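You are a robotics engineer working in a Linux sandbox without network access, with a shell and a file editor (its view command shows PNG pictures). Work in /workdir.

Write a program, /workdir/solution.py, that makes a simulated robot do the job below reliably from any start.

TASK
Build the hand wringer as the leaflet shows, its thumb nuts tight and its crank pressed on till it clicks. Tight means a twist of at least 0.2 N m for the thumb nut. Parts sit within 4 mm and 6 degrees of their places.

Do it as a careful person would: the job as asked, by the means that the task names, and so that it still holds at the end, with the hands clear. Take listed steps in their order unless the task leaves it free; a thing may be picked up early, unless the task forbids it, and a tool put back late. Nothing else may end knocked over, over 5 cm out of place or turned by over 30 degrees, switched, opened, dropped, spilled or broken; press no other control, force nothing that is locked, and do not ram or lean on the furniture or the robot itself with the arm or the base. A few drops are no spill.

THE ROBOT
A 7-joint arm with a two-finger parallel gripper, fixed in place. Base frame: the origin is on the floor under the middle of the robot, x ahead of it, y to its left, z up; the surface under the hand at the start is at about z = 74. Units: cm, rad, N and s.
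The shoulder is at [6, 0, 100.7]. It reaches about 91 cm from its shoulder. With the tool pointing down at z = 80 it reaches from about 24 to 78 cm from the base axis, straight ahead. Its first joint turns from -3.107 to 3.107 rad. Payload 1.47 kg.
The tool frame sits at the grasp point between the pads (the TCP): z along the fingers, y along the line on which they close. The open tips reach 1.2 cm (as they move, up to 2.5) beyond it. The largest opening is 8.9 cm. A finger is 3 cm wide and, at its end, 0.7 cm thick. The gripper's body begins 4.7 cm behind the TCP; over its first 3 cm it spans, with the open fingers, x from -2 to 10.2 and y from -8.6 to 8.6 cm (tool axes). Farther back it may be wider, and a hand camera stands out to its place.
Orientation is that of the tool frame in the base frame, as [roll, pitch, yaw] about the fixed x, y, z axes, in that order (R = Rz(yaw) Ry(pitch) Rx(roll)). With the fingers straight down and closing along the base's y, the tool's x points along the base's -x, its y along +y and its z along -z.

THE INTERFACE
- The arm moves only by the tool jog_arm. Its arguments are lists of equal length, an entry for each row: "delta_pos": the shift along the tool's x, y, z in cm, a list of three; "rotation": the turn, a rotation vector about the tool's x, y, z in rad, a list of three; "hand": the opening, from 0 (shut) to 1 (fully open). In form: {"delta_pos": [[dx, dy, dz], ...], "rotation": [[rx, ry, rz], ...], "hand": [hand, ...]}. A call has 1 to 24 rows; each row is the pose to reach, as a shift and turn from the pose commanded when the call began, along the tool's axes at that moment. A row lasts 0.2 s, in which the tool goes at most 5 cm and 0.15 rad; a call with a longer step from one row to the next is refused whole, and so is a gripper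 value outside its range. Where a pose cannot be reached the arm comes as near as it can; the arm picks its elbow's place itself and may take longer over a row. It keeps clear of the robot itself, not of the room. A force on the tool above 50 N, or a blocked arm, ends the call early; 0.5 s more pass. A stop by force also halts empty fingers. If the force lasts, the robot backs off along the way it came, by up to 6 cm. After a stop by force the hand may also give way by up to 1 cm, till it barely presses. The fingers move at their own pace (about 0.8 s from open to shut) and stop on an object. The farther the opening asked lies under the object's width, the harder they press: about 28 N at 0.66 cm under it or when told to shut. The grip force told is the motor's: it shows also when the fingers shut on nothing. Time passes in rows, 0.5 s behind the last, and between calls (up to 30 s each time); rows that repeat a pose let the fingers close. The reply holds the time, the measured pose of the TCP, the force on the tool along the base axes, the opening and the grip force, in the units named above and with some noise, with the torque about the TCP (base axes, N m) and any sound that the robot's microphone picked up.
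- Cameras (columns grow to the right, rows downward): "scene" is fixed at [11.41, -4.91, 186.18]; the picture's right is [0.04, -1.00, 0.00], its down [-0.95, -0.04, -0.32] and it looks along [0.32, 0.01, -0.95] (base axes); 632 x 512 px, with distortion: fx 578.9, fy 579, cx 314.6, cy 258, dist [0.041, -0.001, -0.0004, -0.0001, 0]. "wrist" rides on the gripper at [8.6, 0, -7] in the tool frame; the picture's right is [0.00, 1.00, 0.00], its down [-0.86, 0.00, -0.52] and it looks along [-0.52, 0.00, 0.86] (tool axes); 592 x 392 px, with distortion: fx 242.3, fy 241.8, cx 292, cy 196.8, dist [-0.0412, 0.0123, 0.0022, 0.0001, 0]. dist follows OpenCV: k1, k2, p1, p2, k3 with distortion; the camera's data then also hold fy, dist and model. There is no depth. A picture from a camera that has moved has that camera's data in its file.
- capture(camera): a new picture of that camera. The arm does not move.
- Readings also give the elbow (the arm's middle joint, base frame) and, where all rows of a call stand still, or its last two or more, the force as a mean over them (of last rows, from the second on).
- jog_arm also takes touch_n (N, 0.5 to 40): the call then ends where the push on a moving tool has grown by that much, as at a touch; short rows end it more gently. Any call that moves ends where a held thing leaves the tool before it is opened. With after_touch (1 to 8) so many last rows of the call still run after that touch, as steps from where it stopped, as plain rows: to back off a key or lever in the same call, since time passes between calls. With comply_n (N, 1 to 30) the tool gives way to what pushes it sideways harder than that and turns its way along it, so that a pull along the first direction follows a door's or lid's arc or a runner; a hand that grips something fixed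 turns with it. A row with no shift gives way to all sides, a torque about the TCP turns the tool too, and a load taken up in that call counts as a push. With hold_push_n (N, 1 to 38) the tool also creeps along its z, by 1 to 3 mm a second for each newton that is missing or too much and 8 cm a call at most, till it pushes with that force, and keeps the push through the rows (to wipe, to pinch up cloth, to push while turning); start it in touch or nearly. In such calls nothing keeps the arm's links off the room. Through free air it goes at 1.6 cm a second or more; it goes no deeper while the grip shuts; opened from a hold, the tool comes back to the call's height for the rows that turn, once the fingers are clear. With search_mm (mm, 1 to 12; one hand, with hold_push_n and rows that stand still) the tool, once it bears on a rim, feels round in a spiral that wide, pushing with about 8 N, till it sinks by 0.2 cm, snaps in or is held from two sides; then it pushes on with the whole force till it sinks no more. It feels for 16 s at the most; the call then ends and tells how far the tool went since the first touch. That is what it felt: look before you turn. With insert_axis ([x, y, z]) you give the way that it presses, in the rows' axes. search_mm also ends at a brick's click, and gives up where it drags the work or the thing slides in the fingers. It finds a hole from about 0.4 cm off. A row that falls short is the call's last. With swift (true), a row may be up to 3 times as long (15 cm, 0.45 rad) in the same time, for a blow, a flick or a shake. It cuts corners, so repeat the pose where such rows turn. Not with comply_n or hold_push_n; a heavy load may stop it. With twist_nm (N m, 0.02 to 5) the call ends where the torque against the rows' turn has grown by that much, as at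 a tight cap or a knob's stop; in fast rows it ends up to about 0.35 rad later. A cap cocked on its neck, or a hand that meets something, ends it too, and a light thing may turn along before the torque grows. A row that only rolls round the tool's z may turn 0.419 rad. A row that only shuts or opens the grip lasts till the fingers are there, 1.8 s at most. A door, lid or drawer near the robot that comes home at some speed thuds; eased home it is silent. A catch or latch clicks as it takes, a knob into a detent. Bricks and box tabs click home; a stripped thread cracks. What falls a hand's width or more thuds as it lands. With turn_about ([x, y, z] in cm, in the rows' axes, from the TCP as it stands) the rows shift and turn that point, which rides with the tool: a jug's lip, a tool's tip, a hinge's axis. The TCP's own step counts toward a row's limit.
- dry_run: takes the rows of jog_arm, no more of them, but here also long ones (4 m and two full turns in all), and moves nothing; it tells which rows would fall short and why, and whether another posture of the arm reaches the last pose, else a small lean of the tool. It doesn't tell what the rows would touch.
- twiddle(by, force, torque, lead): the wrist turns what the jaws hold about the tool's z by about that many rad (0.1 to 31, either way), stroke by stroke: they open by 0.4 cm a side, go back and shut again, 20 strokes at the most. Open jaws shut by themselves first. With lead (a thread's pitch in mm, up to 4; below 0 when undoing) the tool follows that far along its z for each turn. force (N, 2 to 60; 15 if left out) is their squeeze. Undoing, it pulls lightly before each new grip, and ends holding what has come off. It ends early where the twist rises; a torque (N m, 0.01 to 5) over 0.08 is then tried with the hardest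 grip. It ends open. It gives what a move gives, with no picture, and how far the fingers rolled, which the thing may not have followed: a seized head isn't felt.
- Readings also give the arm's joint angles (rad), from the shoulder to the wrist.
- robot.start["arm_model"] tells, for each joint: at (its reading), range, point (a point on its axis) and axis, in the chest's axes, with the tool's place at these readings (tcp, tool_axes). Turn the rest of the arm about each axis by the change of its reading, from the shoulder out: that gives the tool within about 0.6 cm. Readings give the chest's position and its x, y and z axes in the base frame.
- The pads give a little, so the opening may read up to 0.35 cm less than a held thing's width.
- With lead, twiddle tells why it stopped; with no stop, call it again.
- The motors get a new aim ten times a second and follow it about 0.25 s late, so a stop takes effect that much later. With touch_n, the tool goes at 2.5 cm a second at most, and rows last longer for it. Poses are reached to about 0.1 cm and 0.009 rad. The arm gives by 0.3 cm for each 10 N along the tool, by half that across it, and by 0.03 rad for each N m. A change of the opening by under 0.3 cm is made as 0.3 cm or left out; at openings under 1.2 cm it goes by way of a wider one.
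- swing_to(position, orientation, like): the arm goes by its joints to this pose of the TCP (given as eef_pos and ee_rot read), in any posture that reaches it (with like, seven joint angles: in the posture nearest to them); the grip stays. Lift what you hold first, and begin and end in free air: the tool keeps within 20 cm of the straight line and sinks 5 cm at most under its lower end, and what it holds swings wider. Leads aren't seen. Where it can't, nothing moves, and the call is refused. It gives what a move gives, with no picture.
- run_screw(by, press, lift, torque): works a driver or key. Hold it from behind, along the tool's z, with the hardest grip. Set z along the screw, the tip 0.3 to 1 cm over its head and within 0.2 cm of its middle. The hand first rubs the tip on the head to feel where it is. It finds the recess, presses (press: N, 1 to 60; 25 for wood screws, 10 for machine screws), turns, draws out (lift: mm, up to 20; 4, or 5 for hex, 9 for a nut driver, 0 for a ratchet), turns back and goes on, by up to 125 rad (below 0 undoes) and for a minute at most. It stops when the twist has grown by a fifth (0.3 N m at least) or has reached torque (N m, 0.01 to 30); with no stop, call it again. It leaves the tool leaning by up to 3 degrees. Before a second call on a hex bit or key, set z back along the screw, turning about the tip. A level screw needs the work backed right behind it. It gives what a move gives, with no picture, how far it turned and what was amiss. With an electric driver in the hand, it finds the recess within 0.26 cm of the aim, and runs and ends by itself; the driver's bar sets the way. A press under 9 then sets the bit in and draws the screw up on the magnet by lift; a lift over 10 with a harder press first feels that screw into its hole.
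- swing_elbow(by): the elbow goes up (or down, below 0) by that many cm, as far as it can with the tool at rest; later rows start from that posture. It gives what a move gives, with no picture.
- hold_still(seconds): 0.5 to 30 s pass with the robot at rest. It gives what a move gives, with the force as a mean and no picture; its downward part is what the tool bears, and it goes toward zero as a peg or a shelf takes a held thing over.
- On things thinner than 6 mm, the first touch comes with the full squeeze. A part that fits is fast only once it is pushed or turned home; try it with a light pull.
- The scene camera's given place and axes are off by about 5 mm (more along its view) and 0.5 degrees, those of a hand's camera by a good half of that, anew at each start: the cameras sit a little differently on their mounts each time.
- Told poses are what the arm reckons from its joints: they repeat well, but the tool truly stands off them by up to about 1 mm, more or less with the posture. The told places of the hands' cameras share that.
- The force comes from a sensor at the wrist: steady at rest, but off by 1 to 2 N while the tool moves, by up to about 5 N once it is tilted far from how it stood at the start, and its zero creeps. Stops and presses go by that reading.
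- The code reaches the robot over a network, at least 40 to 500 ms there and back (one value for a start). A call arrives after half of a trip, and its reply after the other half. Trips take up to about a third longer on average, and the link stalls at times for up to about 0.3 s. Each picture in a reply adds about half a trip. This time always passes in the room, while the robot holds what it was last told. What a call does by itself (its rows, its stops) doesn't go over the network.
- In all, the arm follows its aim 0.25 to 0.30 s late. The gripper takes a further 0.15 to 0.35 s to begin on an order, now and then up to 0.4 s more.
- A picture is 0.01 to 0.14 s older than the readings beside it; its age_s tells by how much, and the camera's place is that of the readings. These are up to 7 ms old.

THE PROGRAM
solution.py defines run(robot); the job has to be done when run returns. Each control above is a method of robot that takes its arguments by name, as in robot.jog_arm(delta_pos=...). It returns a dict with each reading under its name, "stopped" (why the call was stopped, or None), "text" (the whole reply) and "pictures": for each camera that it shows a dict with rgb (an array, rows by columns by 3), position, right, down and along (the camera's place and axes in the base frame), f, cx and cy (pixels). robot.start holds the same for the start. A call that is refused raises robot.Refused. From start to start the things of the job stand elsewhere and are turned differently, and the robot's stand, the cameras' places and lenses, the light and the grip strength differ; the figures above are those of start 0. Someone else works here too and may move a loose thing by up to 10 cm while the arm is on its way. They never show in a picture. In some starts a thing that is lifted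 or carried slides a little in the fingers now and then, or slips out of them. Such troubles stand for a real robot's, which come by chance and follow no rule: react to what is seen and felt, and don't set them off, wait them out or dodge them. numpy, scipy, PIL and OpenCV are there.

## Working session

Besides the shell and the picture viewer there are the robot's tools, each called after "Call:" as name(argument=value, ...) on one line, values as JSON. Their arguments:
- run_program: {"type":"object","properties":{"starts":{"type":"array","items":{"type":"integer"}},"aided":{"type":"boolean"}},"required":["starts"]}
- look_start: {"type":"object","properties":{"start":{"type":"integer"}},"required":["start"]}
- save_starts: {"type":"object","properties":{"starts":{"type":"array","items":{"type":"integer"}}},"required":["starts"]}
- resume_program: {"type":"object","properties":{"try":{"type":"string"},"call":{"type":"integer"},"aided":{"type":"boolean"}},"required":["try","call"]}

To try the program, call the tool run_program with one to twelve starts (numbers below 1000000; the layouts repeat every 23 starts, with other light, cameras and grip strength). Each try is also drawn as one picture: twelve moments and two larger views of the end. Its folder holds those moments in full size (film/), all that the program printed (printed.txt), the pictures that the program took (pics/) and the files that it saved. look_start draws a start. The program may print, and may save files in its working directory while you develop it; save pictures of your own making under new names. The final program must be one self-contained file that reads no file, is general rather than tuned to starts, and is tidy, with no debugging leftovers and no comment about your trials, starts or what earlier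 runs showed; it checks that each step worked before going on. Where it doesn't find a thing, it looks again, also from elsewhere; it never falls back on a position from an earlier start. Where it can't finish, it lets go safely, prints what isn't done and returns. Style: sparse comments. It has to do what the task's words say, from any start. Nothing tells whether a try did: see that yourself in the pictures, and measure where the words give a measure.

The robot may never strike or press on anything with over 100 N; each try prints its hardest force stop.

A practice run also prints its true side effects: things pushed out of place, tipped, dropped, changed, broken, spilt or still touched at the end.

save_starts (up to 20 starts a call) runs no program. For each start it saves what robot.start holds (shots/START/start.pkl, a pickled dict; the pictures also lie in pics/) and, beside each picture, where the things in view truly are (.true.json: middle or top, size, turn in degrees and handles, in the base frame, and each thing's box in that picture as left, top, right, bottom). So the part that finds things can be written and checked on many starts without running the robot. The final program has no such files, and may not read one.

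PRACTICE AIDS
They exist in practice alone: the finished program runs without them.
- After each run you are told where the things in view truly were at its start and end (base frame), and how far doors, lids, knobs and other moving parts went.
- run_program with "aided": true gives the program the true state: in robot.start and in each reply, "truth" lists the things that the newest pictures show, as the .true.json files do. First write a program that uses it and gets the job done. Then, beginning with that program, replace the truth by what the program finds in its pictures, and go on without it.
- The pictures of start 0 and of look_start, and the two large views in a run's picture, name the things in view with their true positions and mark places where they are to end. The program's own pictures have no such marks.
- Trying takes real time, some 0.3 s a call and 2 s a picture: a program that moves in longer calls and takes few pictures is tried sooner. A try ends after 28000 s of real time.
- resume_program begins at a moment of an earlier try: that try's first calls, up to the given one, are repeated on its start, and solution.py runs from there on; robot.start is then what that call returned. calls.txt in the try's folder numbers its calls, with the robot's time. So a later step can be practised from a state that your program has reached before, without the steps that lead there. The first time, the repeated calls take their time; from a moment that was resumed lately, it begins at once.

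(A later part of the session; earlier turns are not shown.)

```bash
cd /workdir; cat src/l_job.py
```

```text
ENDS, AXLE, PITCH, TIGHT = (-ROD_X, ROD_X), 7.1, 1.25, 0.3
RODS = ((-ROD_X, -ROD_Y), (ROD_X, ROD_Y), (-ROD_X, ROD_Y), (ROD_X, -ROD_Y))
# The leaflet's steps: each part with its seat in the bed's axes.
STEPS = [(kind, pose(place)) for kind, places in (
    (PAN, [(0, 0, BED_TOP)]),
    (PEDESTAL, [(x, 0, BED_TOP) for x in ENDS]),
    (DRIVE, [(0, 0, AXLE)]),
    (WOOD, [(x, 0, AXLE) for x in ENDS]),
    (IDLE, [(0, 0, 11.2)]),
    (PRESSURE, [(x, 0, 11.2) for x in ENDS]),
    (SPRING, [(x, y, 13.0) for x, y in RODS]),
    (BRIDGE, [(0, 0, 15.4)]),
    (NUT, [(x, y, 16.2) for x, y in RODS]),
    (CRANK, [(COLLAR, 0, AXLE)])) for place in places]
NUDGES = 0.12 * np.array([(0, 0), (0, 0), (1, 0), (-1, 0), (0, 1), (0, -1)])


class Job:
    def __init__(self, robot):
        self.robot, self.world = robot, World()
        self.arm = Arm(robot, self.world)
        self.sight = Sight(robot, self.arm, self.world)
        self.planner = Planner(self.arm, self.world)
        self.todo, self.snags, self.origin = list(STEPS), [], None

    @property
    def bed(self):
        return self.world.of(BED)[0]

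    def build(self):
        self.sight.survey()
        self.choose_end()
        while self.todo:
            self.step(*self.todo[0])
            self.todo.pop(0)

    def choose_end(self):
        """Turns the bed's axes so that the crank comes to the end where there is more room for it."""
        wringer = World()
        costs = []
        for T in (self.bed.T, self.bed.T @ pose(R=rz(math.pi))):
            wringer.things = [Thing(BED, T)] + [Thing(kind, T @ seat) for kind, seat in STEPS[:-1]]
            scenery = [t for t in self.world.things if t.kind in SCENERY]
            wringer.things += scenery
            planner = Planner(self.arm, wringer)
            hanging = apply(T @ STEPS[-1][1], CRANK.skin)
            cost = 5.0 * any(t.distance(hanging).min() < 0.3 for t in scenery)
            for crank in self.world.of(CRANK):
                plan = planner.plan(crank, planner.seat_goals(*STEPS[-1]))
                cost += plan[1].cost if plan else 20.0
            costs.append((cost, T))
        self.world.move_bed(min(costs, key=lambda c: c[0])[1])

    def step(self, kind, seat):
        """Brings one part to its seat, starting over after a mishap."""
        self.snags = []
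        for attempts_left in range(7, -1, -1):
            try:
                if self.fetch(kind, seat):
                    return
            except Trouble as trouble:
                self.recover(trouble)
                if not attempts_left:
                    raise
        raise Trouble(f"the {kind.name} cannot be turned the right way")

    def recover(self, trouble):
        arm = self.arm
        try:
            if arm.load:
                self.lay_aside()
        except Lost as lost:
            trouble = lost
        if isinstance(trouble, Lost):
            kind = trouble.thing.kind
            self.world.things.remove(trouble.thing)
            self.world.dropped = True
            arm.line(moved(arm.aim, 4 * UP), rest=8)
            arm.grip(OPEN)
            self.sight.look_around(kind, trouble.thing.middle)
            if len(self.world.of(kind)) < kind.count:
                self.sight.search([kind])

    def find(self, kind):
        """A loose part of this kind, freshly seen from close by."""
        def merit(thing):
            snags = sum(np.linalg.norm(T[:2, 3] - thing.middle[:2]) < 3 for T in self.snags)
            return thing.score + 0.5 * (self.bed.beyond(thing.middle[:2]) < 0) - 0.3 * snags

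        for _ in range(12):
            guess = max((t for t in self.world.loose() if t.kind is kind), key=merit, default=None)
            self.arm.grip(OPEN)
            if guess is None:
                self.sight.search([kind])
                continue
            thing = self.sight.look(guess)
            if thing:
                return thing
            if len(self.world.of(kind)) < kind.count:
                self.sight.look_around(kind, guess.middle)
        raise Trouble(f"the {kind.name} was not found")

    def fetch(self, kind, seat):
        """Takes a part to its seat; False if it had to be set down for a better grip."""
        def untried(grasp):
            return sum(all(np.less(apart(thing.T @ grasp, T), (0.6, 0.2))) for T in self.snags[-2:]) == 0

        thing = self.find(kind)
        plan = self.planner.plan(thing, self.planner.seat_goals(kind, seat),
                                 lambda grasp: untried(grasp) and (kind is not NUT or centred(grasp)))
        if plan:
            self.pick(thing, plan[0])
            self.mount(seat, plan[1])
            return True
        plan = self.planner.plan(thing, self.planner.rest_goals(thing), untried, bound=20.0)
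        if not plan:
            self.snags.append(thing.T)
            raise Trouble(f"the {kind.name} cannot be gripped")
        self.pick(thing, plan[0])
        self.set_down(plan[1])
        return False

    def pick(self, thing, take):
        arm, name = self.arm, thing.kind.name
        T = thing.T @ take.grasp
        top = apply(thing.T, thing.kind.hull)[:, 2].max()
        rise = UP * max(5.0, top + 2.5 - apply(T, (0, 0, tip(take.width)))[2])
        arm.grip(take.opening)
        arm.travel(moved(T, rise))
        if not self.sight.confirm(thing):
            raise Trouble(f"the {name} has been moved")
        T = thing.T @ take.grasp
        if arm.line(moved(T, 0.6 * UP), step=1.0, touch_n=5):
            arm.line(T, step=0.2, rest=1, touch_n=5)
        if arm.T[2, 3] < T[2, 3] + 0.25:
            arm.grip(0)
        if arm.opening or abs(arm.width - take.width) > 0.35:
            self.snags.append(T)
            arm.grip(take.opening)
            arm.line(moved(T, rise))
            raise Trouble(f"the {name} was not gripped")
        off = inv(T) @ arm.T
        arm.load, arm.grasp = thing, take.grasp @ pose(off[:3, 3] * [1, 0, 1], ry(rotvec(off[:3, :3])[1]))
        self.origin = thing.T
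        self.sight.memorise()
        arm.line(moved(arm.aim, rise), step=1.5)

    def set_down(self, put):
        arm = self.arm
        arm.travel(moved(put.goal @ arm.grasp, 4 * UP))
        self.sight.check_load(self.sight.snap())
        T = put.goal @ arm.grasp
        arm.line(moved(T, 4 * UP))
        if arm.line(moved(T, UP), step=0.5, touch_n=4):
            arm.line(moved(T, UP * (put.drop - 0.1)), step=0.15, touch_n=4)
        arm.release(put.opening)
        arm.line(moved(arm.aim, 6 * UP))

    def lay_aside(self):
        """Puts the held part down in the open; a long one goes back where it came from."""
        arm = self.arm
        goals = self.planner.rest_goals(arm.load)
        if arm.load.kind.radius > 8:
            goals.append((-2.0, self.origin, (0, 0.4), 4.0))
        put = self.planner.put(arm.load, arm.grasp, arm.width, goals)
        if not put:
            raise Trouble(f"there is no place to put the {arm.load.kind.name} down")
        self.set_down(put)

    def line_up(self, seat, put, offset):
        """Measures the held part and the bed from `offset` off the seat; gives the way to put it there."""
        arm, load, searched = self.arm, self.arm.load, False
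        for _ in range(4):
            arm.travel(moved(put.goal @ arm.grasp, self.bed.T[:3, :3] @ offset))
            local = inv(self.bed.T) @ put.goal
            view = self.sight.snap()
            known = self.sight.check_load(view)
            if not self.sight.track_bed([view]) and not searched:
                self.sight.find_bed()
                searched = True
            goals = self.planner.seat_goals(load.kind, seat)
            same = min(goals, key=lambda goal: apart(goal[1], self.bed.T @ local)[1])
            put = (self.planner.put(load, arm.grasp, arm.width, [same])
                   or self.planner.put(load, arm.grasp, arm.width, goals))
            if not known or not put or (load.kind is NUT and not centred(arm.grasp, 0.45)):
                raise Trouble(f"the {load.kind.name} has slid in the fingers")
            far, angle = apart(moved(put.goal @ arm.grasp, self.bed.T[:3, :3] @ offset), arm.T)
            if far < 0.5 and angle < 0.05:
                return put
        raise Trouble(f"the {load.kind.name} cannot be lined up")

    def mount(self, seat, put):
        """Fits the held part at its seat, aiming a little differently after each miss."""
        arm, thing = self.arm, self.arm.load
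        kind, rise = thing.kind, rise_for(thing.kind, seat)
        offset, across = (np.array([2.5, 0, 0]), [1, 2]) if kind is CRANK else (rise * UP, [0, 1])
        fit = {CRANK: self.press_on, NUT: self.start_thread}.get(kind, self.lower)
        for shift in NUDGES:
            put = self.line_up(seat, put, offset)
            T = moved(put.goal @ arm.grasp, self.bed.T[:3, across] @ shift)
            if fit(T, seat, put.drop) and self.finish(seat, put):
                return
            back = self.bed.T[:3, :3] @ offset
            arm.line(moved(arm.aim, back * (1 - (arm.aim - T)[:3, 3] @ back / (back @ back))), step=1.0)
        raise Trouble(f"the {kind.name} does not go on")

    def finish(self, seat, put):
        """Lets the fitted part go and checks it; if it sits badly, takes it up again and gives False."""
        arm, thing = self.arm, self.arm.load
        kind, again = thing.kind, Take(0.0, arm.grasp, arm.width, put.opening)
        arm.release(put.opening)
        if kind is NUT:
            self.tighten(thing, put.goal, again.grasp)
        thing.seat = seat if kind is CRANK else inv(self.bed.T) @ put.goal
        thing.T = self.bed.T @ thing.seat
        arm.line(moved(arm.aim, UP * max(6.0, rise_for(kind, seat))), step=2.0)
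        seen = self.sight.check_seat(thing)
        if kind is CRANK or (seen and (kind is NUT or fits(seen.T, thing.T))):
            return True
        thing.seat = None
        if not seen:
            raise Lost(thing)
        thing.T = seen.T
        self.pick(thing, again)
        return False

    def lower(self, T, seat, drop):
        """Lowers the held part to `drop` over the tool pose T, following where it is pushed aside."""
        arm, kind, meet = self.arm, self.arm.load.kind, ROD_TOP - seat[2, 3]
        # Blocks that come down on a roller's shaft keep outward, off its shoulder.
        outward = 0.1 * np.sign(seat[0, 3]) * self.bed.T[:3, 0] * (kind in (WOOD, PRESSURE))
        legs, push = [(1.0, 1.0, outward), (-0.3, 0.12, outward)], 6
        if kind in THREADED:
            legs, push = [(meet + 0.4, 0.3, 0), (meet - 0.7, 0.12, 0)] + legs, 9
        for _ in range(3):
            for height, step, aside in legs:
                goal = moved(T, UP * max(height, drop or height) + aside)
                if (arm.aim - goal)[2, 3] > 0.05 and not arm.line(goal, step=step, rest=1, touch_n=push):
                    break
            left, pushed = (arm.T - T)[2, 3], (arm.T - arm.aim)[:3, 3] * [1, 1, 0]
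            if left < drop + 0.3 or np.linalg.norm(pushed) < 0.08:
                break
            T = moved(T, pushed)
            arm.line(moved(arm.aim, pushed + 0.2 * UP))
        return left < drop + 0.3

    def start_thread(self, T, seat, _):
        """Sets the held nut on its rod's tip and gives it a quarter turn; False if it does not get there."""
        arm, meet = self.arm, ROD_TOP - seat[2, 3]
        axis = pose((T @ inv(arm.grasp))[:3, 3])
        if not arm.line(moved(T, UP * (meet + 0.4)), rest=2, touch_n=5):
            return False
        if arm.line(moved(T, UP * (meet - 0.6)), step=0.06, touch_n=3):
            return False
        arm.rows([axis @ pose(-UP * 0.1 * PITCH * a / (2 * math.pi), rz(-a)) @ inv(axis) @ arm.aim
                  for a in np.arange(0.1, 1.55, 0.1)])
        arm.line(moved(arm.aim, -0.2 * UP), step=0.05, touch_n=3)
        return True

    def tighten(self, nut, goal, grasp):
        """Turns a started nut down to its seat until the twist has risen to TIGHT."""
        arm, home = self.arm, goal @ grasp
        arm.line(pose([*goal[:2, 3], arm.aim[2, 3]], downward(heading(-home[:3, 0]))))
        for _ in range(5):
            arm.twiddle(31, torque=TIGHT, lead=PITCH)
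            left = (arm.T - home)[2, 3]
            if "rose to the torque" in arm.stopped and left < 0.55:
                return
            if left < -0.7:
                break
        raise Lost(nut)

    def press_on(self, T, *_):
        """Pushes the held crank onto the stub; True at the click."""
        arm, out = self.arm, self.bed.T[:3, 0]
        arm.line(moved(T, 1.8 * out), rest=2)
        idle = arm.force @ out
        for left in np.arange(1.6, -1.3, -0.2):
            arm.line(moved(T, left * out), rest=3)
            if "snap" in arm.heard or "click" in arm.heard:
                arm.line(moved(arm.T, 0.03 * out))
                return True
            if arm.force @ out - idle > (8 if left > 0.7 else 30):
                break
        return False

    def leave(self):
        """Lets go of whatever is still held and lifts the hand clear."""
        arm = self.arm
        with contextlib.suppress(Trouble):
            if arm.load:
                self.lay_aside()
        with contextlib.suppress(Trouble):
            if arm.load:
                arm.line(moved(arm.aim, UP * (TABLE - arm.aim[2, 3])), step=0.5, touch_n=4)
        arm.release(max(arm.opening, arm.width + 1.4 * (arm.opening == 0)))
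        G, _ = arm.gate(arm.aim, TABLE + ROD_TOP + 12)
        arm.line(moved(arm.aim, 8 * UP) if G is None else G)


def run(robot):
    job = Job(robot)
    try:
        job.build()
    except (Trouble, robot.Refused) as why:
        print(f"Not done ({why}): " + ", ".join(kind.name for kind, _ in job.todo))
    job.leave()
```

```bash
cd /workdir; cat src/h_world.py src/j_sight.py
```

```text
def tip(opening):
    """How far the fingertips reach beyond the TCP."""
    return math.sqrt(5.47 ** 2 - (opening / 2 - 0.9) ** 2) - 2.96


@functools.lru_cache(maxsize=None)
def hand_balls(opening):
    """The gripper as balls [x, y, z, radius] in the tool's axes."""
    w, t, balls = opening / 2, tip(opening), []

    def grid(xs, ys, zs, radius):
        balls.extend((x, side * y, z, radius) for x in xs for y in ys for z in zs for side in (-1, 1))

    def link(a, b, radius):
        for f in (0.25, 0.5, 0.75, 1.0):
            grid((-0.6, 0.6), [a[0] + f * (b[0] - a[0])], [a[1] + f * (b[1] - a[1])], radius)

    grid(np.linspace(-1.5, 1.5, 7), (w, w + 0.7), [t], 0.0)
    grid(np.linspace(-1.15, 1.15, 5), [w + 0.35], t - np.linspace(0.35, 3.55, 6), 0.35)
    grid((-0.35, 0.35), [w + 0.85], t - np.linspace(1.35, 3.9, 4), 0.45)
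    knuckle, bulge = (w + 1.0, t - 4.5), (min(w + 4.2, 7.8), t - 7.2)
    grid((-0.65, 0.65), [knuckle[0]], [knuckle[1]], 0.65)
    link(knuckle, (2.0, -7.4), 0.7)
    link(knuckle, bulge, 0.8)
    link(bulge, (3.5, -9.0), 0.8)
    grid((-1.2, -0.05, 1.1, 2.2), np.linspace(0.5, 4.3, 5), [-5.5], 0.8)
    grid((-0.9, 0.5, 1.9), np.linspace(0.7, 4.0, 3), [-7.0], 1.1)
    grid((-1.7, 1.7), (1.0, 3.1), (-10.0, -12.5, -15.0), 2.1)
    grid([-4.1], [0.9], (-9.4, -10.6), 1.3)
    grid([9.3], [0.6], [-7.9], 1.9)
    link((0.5, -12.0), (0.5, -22.0), 4.2)
    balls.extend((x, 0.0, z, 1.5) for x, z in ((5.0, -11.5), (7.3, -10.0)))
    return np.array(balls)


class World:
    """What stands on the table, as last seen."""

    def __init__(self):
        self.things, self.dropped = [], False

    def of(self, kind):
        return [t for t in self.things if t.kind is kind]

    def loose(self):
        return [t for t in self.things if t.kind in PARTS and t.seat is None]

    def levels(self, kind, xy):
        """The heights at which a kind may lie, each with the cells where it may."""
        boards = [t for t in self.things if t.kind in BOARDS]
        if kind not in PARTS:
            return [(TABLE, True)]
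        slack = min(2.0, 0.4 * kind.radius)
        on_bed = [(TABLE + BED_TOP, bed.beyond(xy) < 0) for bed in self.of(BED) if self.dropped]
        if len(boards) < len(BOARDS):
            return [(TABLE, True), (TABLE + BOARD, True)] + on_bed
        out = np.min([b.beyond(xy) for b in boards], axis=0)
        return [(TABLE, out > -slack), (TABLE + BOARD, out < slack)] + on_bed

    @staticmethod
    def propped(thing, others):
        """Whether a tilted thing stands on something and leans on something."""
        X = apply(thing.T, thing.kind.skin)
        low = X[:, 2].min()
        X = X[X[:, 2] > low + 0.35]
        return low > TABLE - 0.25 and any(o.distance(X).min() < 0.2 for o in others)

    def settle(self, thing, views, others, close):
        """Fits a guess to the pictures: level first, then free to tilt if that suits clearly better."""
        kind, (x, y, _, _, _, spin) = thing.kind, np.eye(6)
        upright = kind.axis is not None and abs(thing.T[2, kind.axis]) > 0.9
        for half, n in [(1.6, 13), (0.5, 9)] if kind.radius > 8 else [(0.45, 9)]:
            spans = [(x, half, n), (y, half, n)] + [(spin, min(0.25, half / kind.radius), n)] * (not upright)
            leap(thing, views, others, lattice(*spans), 5 + 8 * half + 6 * close, 0.5 + half)
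        refine(thing, views, others, firmness(1.0, 0.002, 0.05, 0.2), (2, 1.5, 1.5))
        if not judge(thing, views, others):
            return False
        if close and kind in PARTS and thing.score > 0.15 and not (kind is SPRING and upright):
            free = Thing(kind, thing.T)
            refine(free, views, others, firmness(1.0, 0.3, 0.5, 0.2), (7, 6, 5, 4, 3, 3, 2, 2, 1.5))
            if self.propped(free, others) and judge(free, views, others) and free.score > thing.score + 0.05:
                thing.T, thing.score, thing.evidence = free.T, free.score, free.evidence
        return True

    def guess(self, views, kinds, centre, radius, close, firm):
        reach = radius + max(k.radius for k in kinds)
        eyes = np.array([v.eye for v in views])
        span = 150 if kinds == [LEAFLET] else eyes[:, 2].max() - TABLE + 5
        lo = np.maximum(centre - reach, eyes.min(0) - span)[:2]
        hi = np.minimum(centre + reach, eyes.max(0) + span)[:2]
        scans = functools.lru_cache(maxsize=None)(lambda cell: Scan(views, lo, hi, cell))
        for kind in kinds:
            scan = scans(0.5 if kind.radius > 8 else 0.2 if close else 0.25)
            area = np.linalg.norm(scan.xy - centre[:2], axis=2) < radius
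            area &= np.linalg.norm(scan.xy, axis=2) > (55 if kind is LEAFLET else 20)
            guesses = [g for level, cells in self.levels(kind, scan.xy)
                       for g in scan.guesses(kind, level, area & cells, kind.count + 2)]
            guesses = (Thing(kind, T) for _, T in sorted(guesses, key=lambda g: -g[0]))
            guesses = (g for g in guesses if not any(g.clashes(t) for t in firm if t.kind not in BOARDS))
            yield from itertools.islice(guesses, 4 + (3 if close else 5) * kind.count)

    def detect(self, views, kinds, centre, radius, close=False):
        """Looks afresh for things of these kinds within `radius` of `centre`."""
        def fit(thing):
            return self.settle(thing, views, firm + [o for o in old if not o.clashes(thing)], close)

        old = [t for t in self.things if t.kind in kinds and t.seat is None
               and np.linalg.norm((t.middle - centre)[:2]) < radius]
        firm = [t for t in self.things if t not in old]
        again = [Thing(t.kind, t.T) for t in old]
        in_view = [fit(t) for t in again]
        found = list(itertools.compress(again, in_view))
        found += filter(fit, list(self.guess(views, kinds, centre, radius, close, firm)))
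        found += filter(fit, [Thing(t.kind, t.T @ t.kind.lookalike) for t in found
                              if t.score > 0.25 and t.kind.lookalike is not None])
        self.things = firm + [t for t, seen in zip(old, in_view) if not seen]
        for thing in sorted(found, key=lambda t: -t.evidence * (1.1 if t.T[2, 2] > 0.9 else 1)):
            spare = len(self.of(thing.kind)) - thing.kind.count
            if close:
                needed = 0.45 if spare >= 0 and not any(thing.clashes(t) for t in old) else 0.3
            else:
                needed = 0.25 if spare < (2 if thing.kind.count > 2 else 0) else 1.0
            if thing.score > needed and not any(thing.clashes(t) for t in self.things
                                                if (t.kind in BOARDS) == (thing.kind in BOARDS)):
                self.things.append(thing)

    def clearance(self, balls, skip=(), enough=5.0):
        X, radii = balls[:, :3], balls[:, 3]
        best = min(enough, (X[:, 2] - radii).min() - TABLE)
        lo, hi = (X - radii[:, None]).min(0), (X + radii[:, None]).max(0)
        for thing in self.things:
            if thing not in skip and np.maximum(lo - thing.middle, thing.middle - hi).max() < thing.kind.radius + enough:
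                local = apply(inv(thing.T), X)
                gap = np.maximum(np.abs(local - thing.kind.middle) - np.ptp(thing.kind.hull, axis=0) / 2, 0)
                near = np.linalg.norm(gap, axis=1) - radii < max(best, 0.01)
                if near.any():
                    best = min(best, (thing.kind.distance(local[near]) - radii[near]).min())
        return best

    def headroom(self, balls):
        """The gap over anything that may have been pushed into the way unseen."""
        floor = TABLE + 4
        for bed in self.of(BED):
            floor = np.where(bed.beyond(balls[:, :2]) - balls[:, 3] < 7, TABLE + ROD_TOP - 1, floor)
        return (balls[:, 2] - balls[:, 3] - floor).min()

    def move_bed(self, T):
        bed = self.of(BED)[0]
        bed.T = T
        for thing in self.things:
            if thing.seat is not None:
                thing.T = T @ thing.seat


def placed(T, balls):
    return np.c_[apply(T, balls[:, :3]), balls[:, 3]]


def specks(points):
    return np.c_[points, np.zeros(len(points))]


def eye_pose(target, yaw, tilt, distance):
    """The tool pose that shows `target` from `distance`, the camera facing `yaw` and tilted up by `tilt`."""
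    R = downward(yaw, tilt - CAMERA_TILT)
    ray = flat(yaw) * math.sin(tilt - 0.1) - UP * math.cos(tilt - 0.1)
    return pose(np.asarray(target) - distance * ray - R @ CAMERA, R)


def fits(T, seat):
    return all(np.less(apart(T, seat), (0.33, 0.1)))


class Sight:
    """Takes pictures with the hand's camera and keeps the world up to date."""

    def __init__(self, robot, arm, world):
        self.robot, self.arm, self.world = robot, arm, world
        self.mount, self.tone, self.searches = np.eye(4), None, 0
        self.recent, self.likeness = [], None
        self.shift = np.array(robot.start["pictures"]["wrist"]["position"]) - apply(arm.T, CAMERA)
        scene = robot.start["pictures"]["scene"]
        eye, along = np.array(scene["position"]), np.array(scene["along"])
        self.centre = eye + along * (TABLE - eye[2]) / along[2]

    def snap(self):
        view = View(self.robot.capture(camera="wrist")["pictures"]["wrist"], self.mount, self.shift)
        view.hide_hand(self.arm.width)
        if self.tone is not None:
            view.colours = colour_maps(view.rgb, self.tone)
        if self.arm.load:
            self.arm.load.T = view.tool @ inv(self.arm.grasp)
        return view

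    def outward(self, point):
        return heading(point - self.arm.kin.shoulder)

    def visit(self, poses, most=99):
        """Pictures from those of the poses that the arm can get to."""
        views = []
        for T in poses:
            if len(views) < most and self.arm.can_stand(T):
                try:
                    self.arm.travel(T)
                except NoWay:
                    continue
                views.append(self.snap())
        return views

    def sweep(self, radius, height, degrees):
        angles = self.outward(self.centre) + np.radians(degrees)
        if wrap(self.outward(self.arm.T[:3, 3]) - angles.mean()) > 0:
            angles = angles[::-1]
        foot = np.r_[self.arm.kin.shoulder[:2], TABLE]
        return self.visit(eye_pose(foot + flat(a) * radius, a + math.pi, 0.0, height) for a in angles)

    def survey(self):
        """Calibrates the hand's camera and finds everything on the table."""
        world = self.world
        self.arm.grip(OPEN)
        views = self.sweep(53, 40, (-48, -24, 0, 24, 48))
        if len(views) < 3:
            raise Trouble("the table cannot be looked over")
        hand_view = copy.copy(views[0])
        hand_view.rgb = np.sort([v.rgb for v in views], axis=0)[-2]
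        hand_view.free = np.ones_like(hand_view.free)
        place_camera(hand_view)
        calibrate(hand_view, [], [], [], (3, 2, 1.5))
        self.tone = table_tone(views)
        for view in views:
            view.hide_hand(OPEN)
            view.colours = colour_maps(view.rgb, self.tone)
        self.find_leaflet(views)
        world.detect(views, [BED] + BOARDS, self.centre, 70)
        while not world.of(BED):
            self.search([BED])
        bed = world.of(BED)[0]
        facing = self.outward(bed.middle) + math.pi
        near = self.visit(eye_pose(bed.T[:3, 3] + 6 * UP, facing + a, 0.35, 31) for a in (-1.9, 0, 1.9))
        calibrate(hand_view, [bed], views + near, world.things, (4, 3, 2, 2, 1.5, 1.5))
        for kinds in (PARTS[:4], PARTS[4:]):
            world.detect(views, kinds, self.centre, 70)

    def find_leaflet(self, views):
        pictures = [reply["pictures"]["scene"] for reply in (self.robot.start, self.robot.capture(camera="scene"))]
        scenes = [View(picture, np.eye(4), 0) for picture in pictures]
        for view in scenes:
            view.colours = colour_maps(view.rgb, table_tone(scenes))
        for group in (scenes, views):
            if not self.world.of(LEAFLET):
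                self.world.detect(group, [LEAFLET], self.centre, 60)

    def search(self, kinds):
        """Looks over the whole table again, from other places each time."""
        self.searches += 1
        if self.searches > 8:
            raise Trouble(f"the {kinds[0].name} is nowhere to be seen")
        radius, height = ((45, 33), (62, 33), (53, 40), (38, 35))[(self.searches - 1) % 4]
        views = self.sweep(radius, height, np.arange(-60, 61, 20) + (7, -7, 0)[self.searches % 3])
        if views:
            self.world.detect(views, kinds, self.centre, 85)

    def viewpoints(self, thing, distance):
        """Tool poses round a thing, those first from which most of it shows."""
        X = apply(thing.T, thing.kind.marrow[:40])
        others = [t for t in self.world.things if t is not thing and t is not self.arm.load]
        options = []
        for rank, (turned, tilt) in enumerate(((0.7, 0.45), (-0.7, 0.45), (1.3, 0.35), (-1.3, 0.35), (0.0, 0.35),
                                               (0.0, 0.0), (0.9, -0.15), (-0.9, -0.15), (0.0, -0.3), (0.0, -0.55))):
            T = eye_pose(thing.middle, self.outward(thing.middle) + math.pi + turned, tilt, distance)
            hidden = np.any([t.entry(X, apply(T, CAMERA) - X) < 1 for t in others], axis=0).mean()
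            options.append((0.05 * rank + hidden, T))
        return [T for _, T in sorted(options, key=lambda option: option[0])]

    def close_views(self, thing):
        distance = 21 + 0.6 * max(0.0, thing.kind.radius - 5)
        self.recent = self.visit(self.viewpoints(thing, distance) + self.viewpoints(thing, distance + 9), 2)
        return self.recent

    def look(self, thing):
        """Looks closely at a loose thing and its neighbours; gives it as it lies now, or None."""
        world, kind = self.world, thing.kind
        views = self.close_views(thing)
        near = {t.kind for t in world.loose() if t.distance(thing.middle[None])[0] < 10 + kind.radius}
        for group, radius in ((PARTS[:4], 13), (PARTS[4:], 8 + 0.5 * kind.radius)):
            kinds = [k for k in group if k in near or k is kind or len(world.of(k)) < k.count]
            if kinds and views:
                world.detect(views, kinds, thing.middle, radius, close=True)
        if thing in world.things:
            world.things.remove(thing)
        return self.nearest(kind, thing.middle, 4.0)

    def nearest(self, kind, point, within):
        found = [(np.linalg.norm((t.middle - point)[:2]), t) for t in self.world.loose() if t.kind is kind]
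        return min((f for f in found if f[0] < within), key=lambda f: f[0], default=(0, None))[1]

    def look_around(self, kind, point):
        """Looks for a part that has gone from near `point`."""
        foot = np.r_[point[:2], TABLE]
        options = ((0.8, 0.3), (-0.8, 0.3), (0.0, 0.0), (0.0, -0.35), (0.8, -0.2), (-0.8, -0.2))
        views = self.visit((eye_pose(foot, self.outward(foot) + math.pi + a, tilt, 34) for a, tilt in options), 3)
        if views:
            self.world.detect(views, [kind], foot, 22)

    def refit(self, thing, views, firm):
        """A copy of the thing, fitted to the pictures and scored; None if too little of it is in view."""
        others = [t for t in self.world.things if t is not thing]
        guess = Thing(thing.kind, thing.T)
        refine(guess, views, others, firm, (4, 3, 2, 1.5, 1.5))
        return guess if judge(guess, views, others) else None

    def confirm(self, thing):
        """Fits a part to one more picture; False if it is not where it was seen."""
        view, firm = self.snap(), firmness(0.1, 0.01, spin=0.03)
        now = self.refit(thing, [view], firm)
        if now and now.score < 0.2:
            return False
        thing.T = (self.refit(thing, self.recent + [view], firm) or thing).T
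        return True

    def check_seat(self, thing):
        """A part that was just let go, as the pictures show it; None if it is not to be seen there."""
        for look in (lambda: [self.snap()], lambda: self.close_views(thing)):
            views = look()
            self.track_bed(views)
            seen = self.refit(thing, views, firmness(0.15, 0.05, 0.25))
            seen = seen if seen and seen.score > 0.2 else None
            if seen and fits(seen.T, thing.T):
                break
        return seen

    def memorise(self):
        """Fits the gripped part to a picture and learns the edges that it shows."""
        view, load = self.snap(), self.arm.load
        refine(load, [view], [], slackness(view.tool, 0.06, 0.06, 0.02), (3, 2, 1.5))
        self.arm.grasp, self.likeness = inv(load.T) @ view.tool, likeness(view, load)

    def check_load(self, view):
        """Measures how the held part has slid in the fingers; False if that cannot be made out."""
        load, (x, y, z), none = self.arm.load, view.tool[:3, :3].T, np.zeros(3)
        steady, slid = Thing(self.likeness, load.T), Thing(self.likeness, load.T)
        for half in (1.0, 0.25):
            leap(slid, [view], [], lattice((np.r_[x, none], half, 17), (np.r_[z, none], half, 17),
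                                           (np.r_[none, y], half * min(0.4, 1.5 / load.kind.radius), 13)),
                 34 * half, 0.5 + half)
        for guess in (steady, slid):
            refine(guess, [view], [], slackness(view.tool, 0.1, 0.2, 0.03), (3, 2, 1.5, 1.5))
            guess.score = hits_in(match(view, guess, [], 1.5)) / (len(self.likeness.points) + 1)
        best = slid if slid.score > steady.score + 0.1 else steady
        load.T, load.score, self.arm.grasp = best.T, best.score, inv(best.T) @ view.tool
        return best.score > 0.25

    def track_bed(self, views):
        """Fits the bed to new pictures; False if they do not show it where it was."""
        seen = self.refit(self.world.of(BED)[0], views, firmness(0.04, 1e-4, 0.04, 0.002))
        if not seen or seen.score < 0.25:
            return False
        self.world.move_bed(seen.T)
        return True

    def find_bed(self):
        """Finds the bed again, with what is built on it, looking past the held part."""
        world, here = self.world, self.arm.aim
        if self.track_bed(self.visit((moved(here, here[:3, 1] * side + 5 * UP) for side in (12, -12)), 1)):
            return
        bed = world.of(BED)[0]
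        foot = bed.T[:3, 3]
        poses = ((eye_pose(foot, self.outward(foot) + math.pi + a, 0.2, 40), side) for a, side in
                 ((-1.0, 16), (-1.0, -16), (1.0, 16), (1.0, -16), (0.0, 16), (0.0, -16)))
        views = self.visit((T @ pose((0, side, 0)) for T, side in poses), 4)
        built = [t for t in world.things if t.seat is not None]
        rest = [t for t in world.things if t is not bed and t not in built and t is not self.arm.load]
        best = Thing(BED, bed.T)
        for guess in [best] + list(world.guess(views, [BED], foot, 16, False, [])):
            if guess.T[:3, 0] @ bed.T[:3, 0] < 0:
                guess.T = guess.T @ pose(R=rz(math.pi))
            for _ in range(2):
                world.settle(guess, views, rest + [Thing(t.kind, guess.T @ t.seat) for t in built], False)
            best = max(best, guess, key=lambda t: t.evidence)
        if best.score < 0.25:
            raise Trouble("the bed is not to be seen")
        world.move_bed(best.T)
```

```bash
cd /workdir; cat tmp/wrap.py tmp/rp.py tmp/mk.sh tmp/sm.sh tmp/lg.sh; ls runs | tail -20
```

```text
import pickle, time, sys, traceback
np.set_printoptions(precision=2, suppress=True, linewidth=200)
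_LOG = open('log.txt', 'w'); _S = dict(depth=0, job=None, pics=0, truth=[], calls=0); _SNAPS = []
_NAMES = {'wringer bed': BED, 'drip pan': PAN, 'pedestal block': PEDESTAL, 'wooden block': WOOD, 'pressure block': PRESSURE, 'drive roller': DRIVE, 'idle roller': IDLE, 'wringer bridge': BRIDGE, 'pressure spring': SPRING, 'thumb nut': NUT}
def L(*a): print(' ' * _S['depth'] + ' '.join(str(x) for x in a), file=_LOG, flush=True)
def _short(s): return (s or '').replace('the force on the tool changed by as much as was asked', 'TOUCH').replace('stopped in row', 'row')[:170]
def _tilt(T): return math.degrees(math.acos(np.clip(T[2, 2], -1, 1)))
def _terr(t):
    c = [(np.linalg.norm(np.array(s['centre']) - t.middle), s) for s in _S['truth'] if _NAMES.get(s['name']) is t.kind or (t.kind is CRANK and 'crank' in s['name'])]
    if not c: return ''
    d, s = min(c, key=lambda x: x[0])
    return 'terr %s tilt %.1f' % (t.middle - np.array(s['centre']), s['tilt'])
def _d(t): return '%s %s yaw %.1f tilt %.1f s%.2f %s' % (t.kind.name, t.middle, math.degrees(heading(t.T[:3, 0])), _tilt(t.T), t.score, _terr(t))
class _Rec:
    def __init__(s, r): s.r = r; s.start = r.start; s.Refused = r.Refused
    def __getattr__(s, n):
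        def f(**k):
            _S['calls'] += 1
            r = getattr(s.r, n)(**k)
            if n == 'capture':
                _S['truth'] = r.get('truth', []); _S['pics'] += 1; _S['pic'] = {a: b for a, b in r['pictures'][k['camera']].items() if a != 'rgb'}
            else:
                o = {a: b for a, b in k.items() if a not in ('delta_pos', 'rotation', 'hand', 'position', 'orientation', 'like')}
                L('.%d' % _S['calls'], n[:5], len(k.get('hand', '')) or '', np.array(k['delta_pos'][-1]) if 'delta_pos' in k else '', o or '', 't%.0f' % r['time'], r['eef_pos'], 'F', r.get('mean force', r['ft_force']), r['moment'], 'w', r['grip_width'], r.get('heard', ''), _short(r['stopped']), *[(a, r[a]) for a in ('fingers rolled', 'strokes') if a in r])
            return r
        return f
def _hook(cls, name, pre=None, post=None):
    f = getattr(cls, name)
    def g(self, *a, **k):
        t0 = time.process_time(); m = pre(self, *a, **k) if pre else None; _S['depth'] += 1
        try: r = f(self, *a, **k)
        except Trouble as e:
            _S['depth'] -= 1
            if not getattr(e, 'told', 0): L('!!', name, type(e).__name__, e); e.told = 1
            raise
        _S['depth'] -= 1
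        if post: L(name, post(self, r, m, *a, **k), 'cpu%.0f' % (time.process_time() - t0))
        return r
    setattr(cls, name, g)
def _state(job):
    w, a, s = job.world, job.arm, job.sight
    return dict(things=[(t.kind.name, t.T, t.score, t.seat, t is a.load) for t in w.things], dropped=w.dropped, mount=s.mount.copy(), tone=s.tone, shift=s.shift, width=a.width, grasp=a.grasp, reply={k: v for k, v in a.reply.items() if k != 'pictures'}, todo=len(job.todo), call=_S['calls'])
def _snap(self, r, m):
    _SNAPS.append(dict(_state(_S['job']), n=_S['pics'], pic=_S['pic'], truth=_S['truth'], by=sys._getframe(2).f_code.co_name)); return '#%d' % _S['pics']
_hook(Sight, 'snap', None, _snap)
_hook(Sight, 'survey', None, lambda s, r, m: 'mount %s %s\n' % (s.mount[:3, 3], np.degrees(rotvec(s.mount[:3, :3]))) + '\n'.join('   ' + _d(t) for t in s.world.things))
_hook(Sight, 'look', lambda s, t: L('look at', _d(t)), lambda s, r, m, t: r and _d(r))
for _n in ('search', 'look_around', 'find_bed'): _hook(Sight, _n, lambda s, *a, _n=_n: L('>', _n, a[:1] and getattr(a[0], 'name', '')), lambda s, r, m, *a: [(t.kind.name[:4], t.middle.round(1).tolist(), round(t.score, 2)) for t in s.world.loose() if a and (t.kind is a[0] or (isinstance(a[0], list) and t.kind in a[0]))])
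_judge = judge
def judge(thing, views, others):
    r = _judge(thing, views, others); _S['judged'] = (thing, r); return r
def _last(T):
    g, ok = _S['judged']; return 'seen %s s%.2f d%s a%s' % (ok, g.score, apply(g.T, g.kind.middle) - apply(T, g.kind.middle), np.degrees(rotvec(g.T[:3, :3] @ T[:3, :3].T)))
_hook(Sight, 'confirm', lambda s, t: t.T, lambda s, r, m, t: '%s %s %s' % (r, _last(m), _terr(t)))
_hook(Sight, 'check_seat', lambda s, t: t.T, lambda s, r, m, t: '%s %s %s' % (bool(r and fits(r.T, t.T)), _last(t.T), _terr(t)))
_hook(Sight, 'track_bed', lambda s, v: s.world.of(BED)[0].T, lambda s, r, m, v: '%s %s' % (r, _last(m)))
_hook(Sight, 'check_load', lambda s, v: s.arm.grasp, lambda s, r, m, v: '%s s%.2f d%s a%s %s' % (r, s.arm.load.score, apply(inv(s.arm.grasp), s.arm.load.kind.middle) - apply(inv(m), s.arm.load.kind.middle), np.degrees(rotvec(s.arm.grasp[:3, :3].T @ m[:3, :3])), _terr(s.arm.load)))
_hook(Sight, 'memorise', lambda s: s.arm.grasp, lambda s, r, m: 'd%s a%s %s' % (apply(inv(s.arm.grasp), s.arm.load.kind.middle) - apply(inv(m), s.arm.load.kind.middle), np.degrees(rotvec(s.arm.grasp[:3, :3].T @ m[:3, :3])), _terr(s.arm.load)))
def _plan(s, p, m, t, *a, **k):
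    if not p: return 'NONE'
    take, put = p; ln = lambda T: math.degrees(math.acos(np.clip(-T[2, 2], -1, 1))) * np.sign(-T[2, 0] + 1e-9)
    return '%.1f+%.1f w%.1f/%.1f/%.1f l%.0f/%.0f p%s drop %.1f' % (take.cost, put.cost, take.width, take.opening, put.opening, ln(t.T @ take.grasp), ln(put.goal @ take.grasp), apply(take.grasp, (0, 0, tip(take.width))).round(1), put.drop)
_hook(Planner, 'plan', None, _plan)
_hook(Job, 'step', lambda s, k, seat: L('STEP', k.name, seat[:3, 3], 'call', _S['calls']), lambda s, r, m, k, seat: 'done')
for _n in ('pick', 'set_down', 'mount', 'recover', 'lay_aside'): _hook(Job, _n, lambda s, *a, _n=_n: L('>', _n))
for _n in ('lower', 'start_thread', 'press_on'): _hook(Job, _n, lambda s, T, *a: L('> to', T[:3, 3]), lambda s, r, m, T, *a: '%s left %s' % (r, (s.arm.T - T)[:3, 3]))
_hook(Job, 'tighten', None, lambda s, r, m, n, g, gr: 'left %s' % ((s.arm.T - g @ gr)[:3, 3]))
_init = Job.__init__
def _init2(self, robot): _init(self, robot); _S['job'] = self
Job.__init__ = _init2
_run = run
def run(robot):
    t0 = time.time()
    try: _run(_Rec(robot))
    except Exception: L(traceback.format_exc()); print(traceback.format_exc()[-500:])
    st = {k: v for k, v in robot.start.items() if k != 'pictures'}
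    pickle.dump(dict(snaps=_SNAPS, start=st, end=_state(_S['job'])), open('data.pkl', 'wb'))
    L('END real %.0f cpu %.0f' % (time.time() - t0, time.process_time()))
exec(open('/workdir/tmp/dev.py').read())
class Fake:
    class Refused(Exception): pass
def rdir(n): return os.path.dirname(sorted(glob.glob('/workdir/runs/*_start%d/data.pkl'%n))[-1]) if isinstance(n,int) else '/workdir/runs/'+n
_D={}
def data(n):
    if n not in _D: _D[n]=pickle.load(open(rdir(n)+'/data.pkl','rb'))
    return _D[n]
def pics(n): return sorted(glob.glob(rdir(n)+'/pics/*.png'),key=lambda f:(int(os.path.basename(f).split('_')[0]),f))
def snap_of(n,k): return [s for s in data(n)['snaps'] if s['n']==k][0]
def view_at(n,k,mount=None,tone=None):
    s=snap_of(n,k); e=data(n)['end']
    v=View(dict(s['pic'],rgb=cv2.imread(pics(n)[k+1])[:,:,::-1]),e['mount'].copy() if mount is None else mount,s['shift'])
    v.hide_hand(s['width']); v.colours=colour_maps(v.rgb,e['tone']); return v
def state(n,k):
    s=snap_of(n,k) if k else data(n)['end']; r=Fake(); r.start=dict(data(n)['start']); r.start.update(s['reply'])
    r.start['pictures']={c:json.load(open('%s/pics/000_%s.json'%(rdir(n),c))) for c in ('wrist','scene')}
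    job=Job(r); w,a,g=job.world,job.arm,job.sight; w.dropped=s['dropped']
    for name,T,score,seat,held in s['things']:
        t=Thing(KN[name],T); t.score,t.seat=score,seat; w.things.append(t)
        if held: a.load,a.grasp=t,s['grasp']
    g.mount,g.tone,g.shift=s['mount'].copy(),s['tone'],s['shift']; job.todo=STEPS[len(STEPS)-s['todo']:]
    return job
def show(items,out='/workdir/tmp/o.png',sc=1,cols=2,lines=True):
    ims=[]
    for n,k in items:
        j=state(n,k); im=draw(view_at(n,k),j.world.things if lines else [],sc); cv2.putText(im,'%s #%d'%(n,k),(4,14),0,.5,(0,255,255),1); ims.append(im)
    grid(ims,out,cols)
def grid(ims,out='/workdir/tmp/o.png',cols=2):
    while len(ims)%cols: ims.append(0*ims[0])
    cv2.imwrite(out,np.vstack([np.hstack(ims[i:i+cols]) for i in range(0,len(ims),cols)]))
def big(v,things,t,sc=3,size=(200,130)):
    im=cv2.resize(v.rgb[:,:,::-1].astype(np.uint8),None,fx=sc,fy=sc,interpolation=cv2.INTER_CUBIC)
    for x in ([t] if t else []):
        p,_=x.kind.edges(apply(inv(x.T),v.eye)); X=apply(x.T,p); ok=(apply(inv(v.T),X)[:,2]>2)&v.inside(v.project(X))
        for o in things: ok&=o.entry(X,v.eye-X,-.06)>1
        for u in v.project(X[ok]): cv2.circle(im,tuple(int(c) for c in (u+.5)*sc-.5),1,(255,255,0),-1)
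    c=(v.project(t.middle) if t else np.array([296,200]))*sc
    return cv2.getRectSubPix(im,(size[0]*sc,size[1]*sc),tuple(map(float,c)))
cd /workdir; if [ "$1" = final ]; then cat src/*.py > solution.py; else cat src/*.py tmp/wrap.py > solution.py; fi; python3 -c "import runpy; runpy.run_path('solution.py')" && echo ok; rm -f log.txt; python3 -m pyflakes solution.py 2>/dev/null | head
# compact summary of the newest runs of the given starts
for n in "$@"; do f=$(ls /workdir/runs/*_start$n/log.txt | tail -1); echo "== $n (layout $((n%23)))  $(tail -1 $f)  $(grep -c '^step done' $f) steps"
awk '/^STEP/{s=$2" "$3" @"$NF; p=0} /!!|lower False|start_thread False|press_on False|check_seat False|check_load False|confirm False|> search|> look_around|> set_down|look None|Traceback|Error|thud/{ if(!p){print " "s; p=1}; sub(/ cpu[0-9]+$/,""); gsub(/  +/," "); print "   " substr($0,1,140)}' $f; done
# lg.sh start from_call to_call
f=$(ls /workdir/runs/*_start$1/log.txt | tail -1)
awk -v a=$2 -v b=$3 '{ if (match($0,/^ *\.[0-9]+ /)) { s=$1; sub(/\./,"",s); c=s+0 } if (c>=a && c<=b) print }' $f | sed "s/ cpu[0-9]*\$//; s/seen True //; s/ tilt 0.0\$//; s/  */ /g; s/jog_a/j/; s/{'touch_n': \([0-9]*\)}/T\1/; s/, / /g; s/'//g" | cut -c1-${4:-190}
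017_start233
017_start236
018_start230
018_start233
018_start236
018_start240
019_start236
020_start236
021_start253
021_start254
021_start255
021_start257
021_start258
021_start259
021_start260
021_start261
021_start262
021_start264
021_start265
021_start268
```

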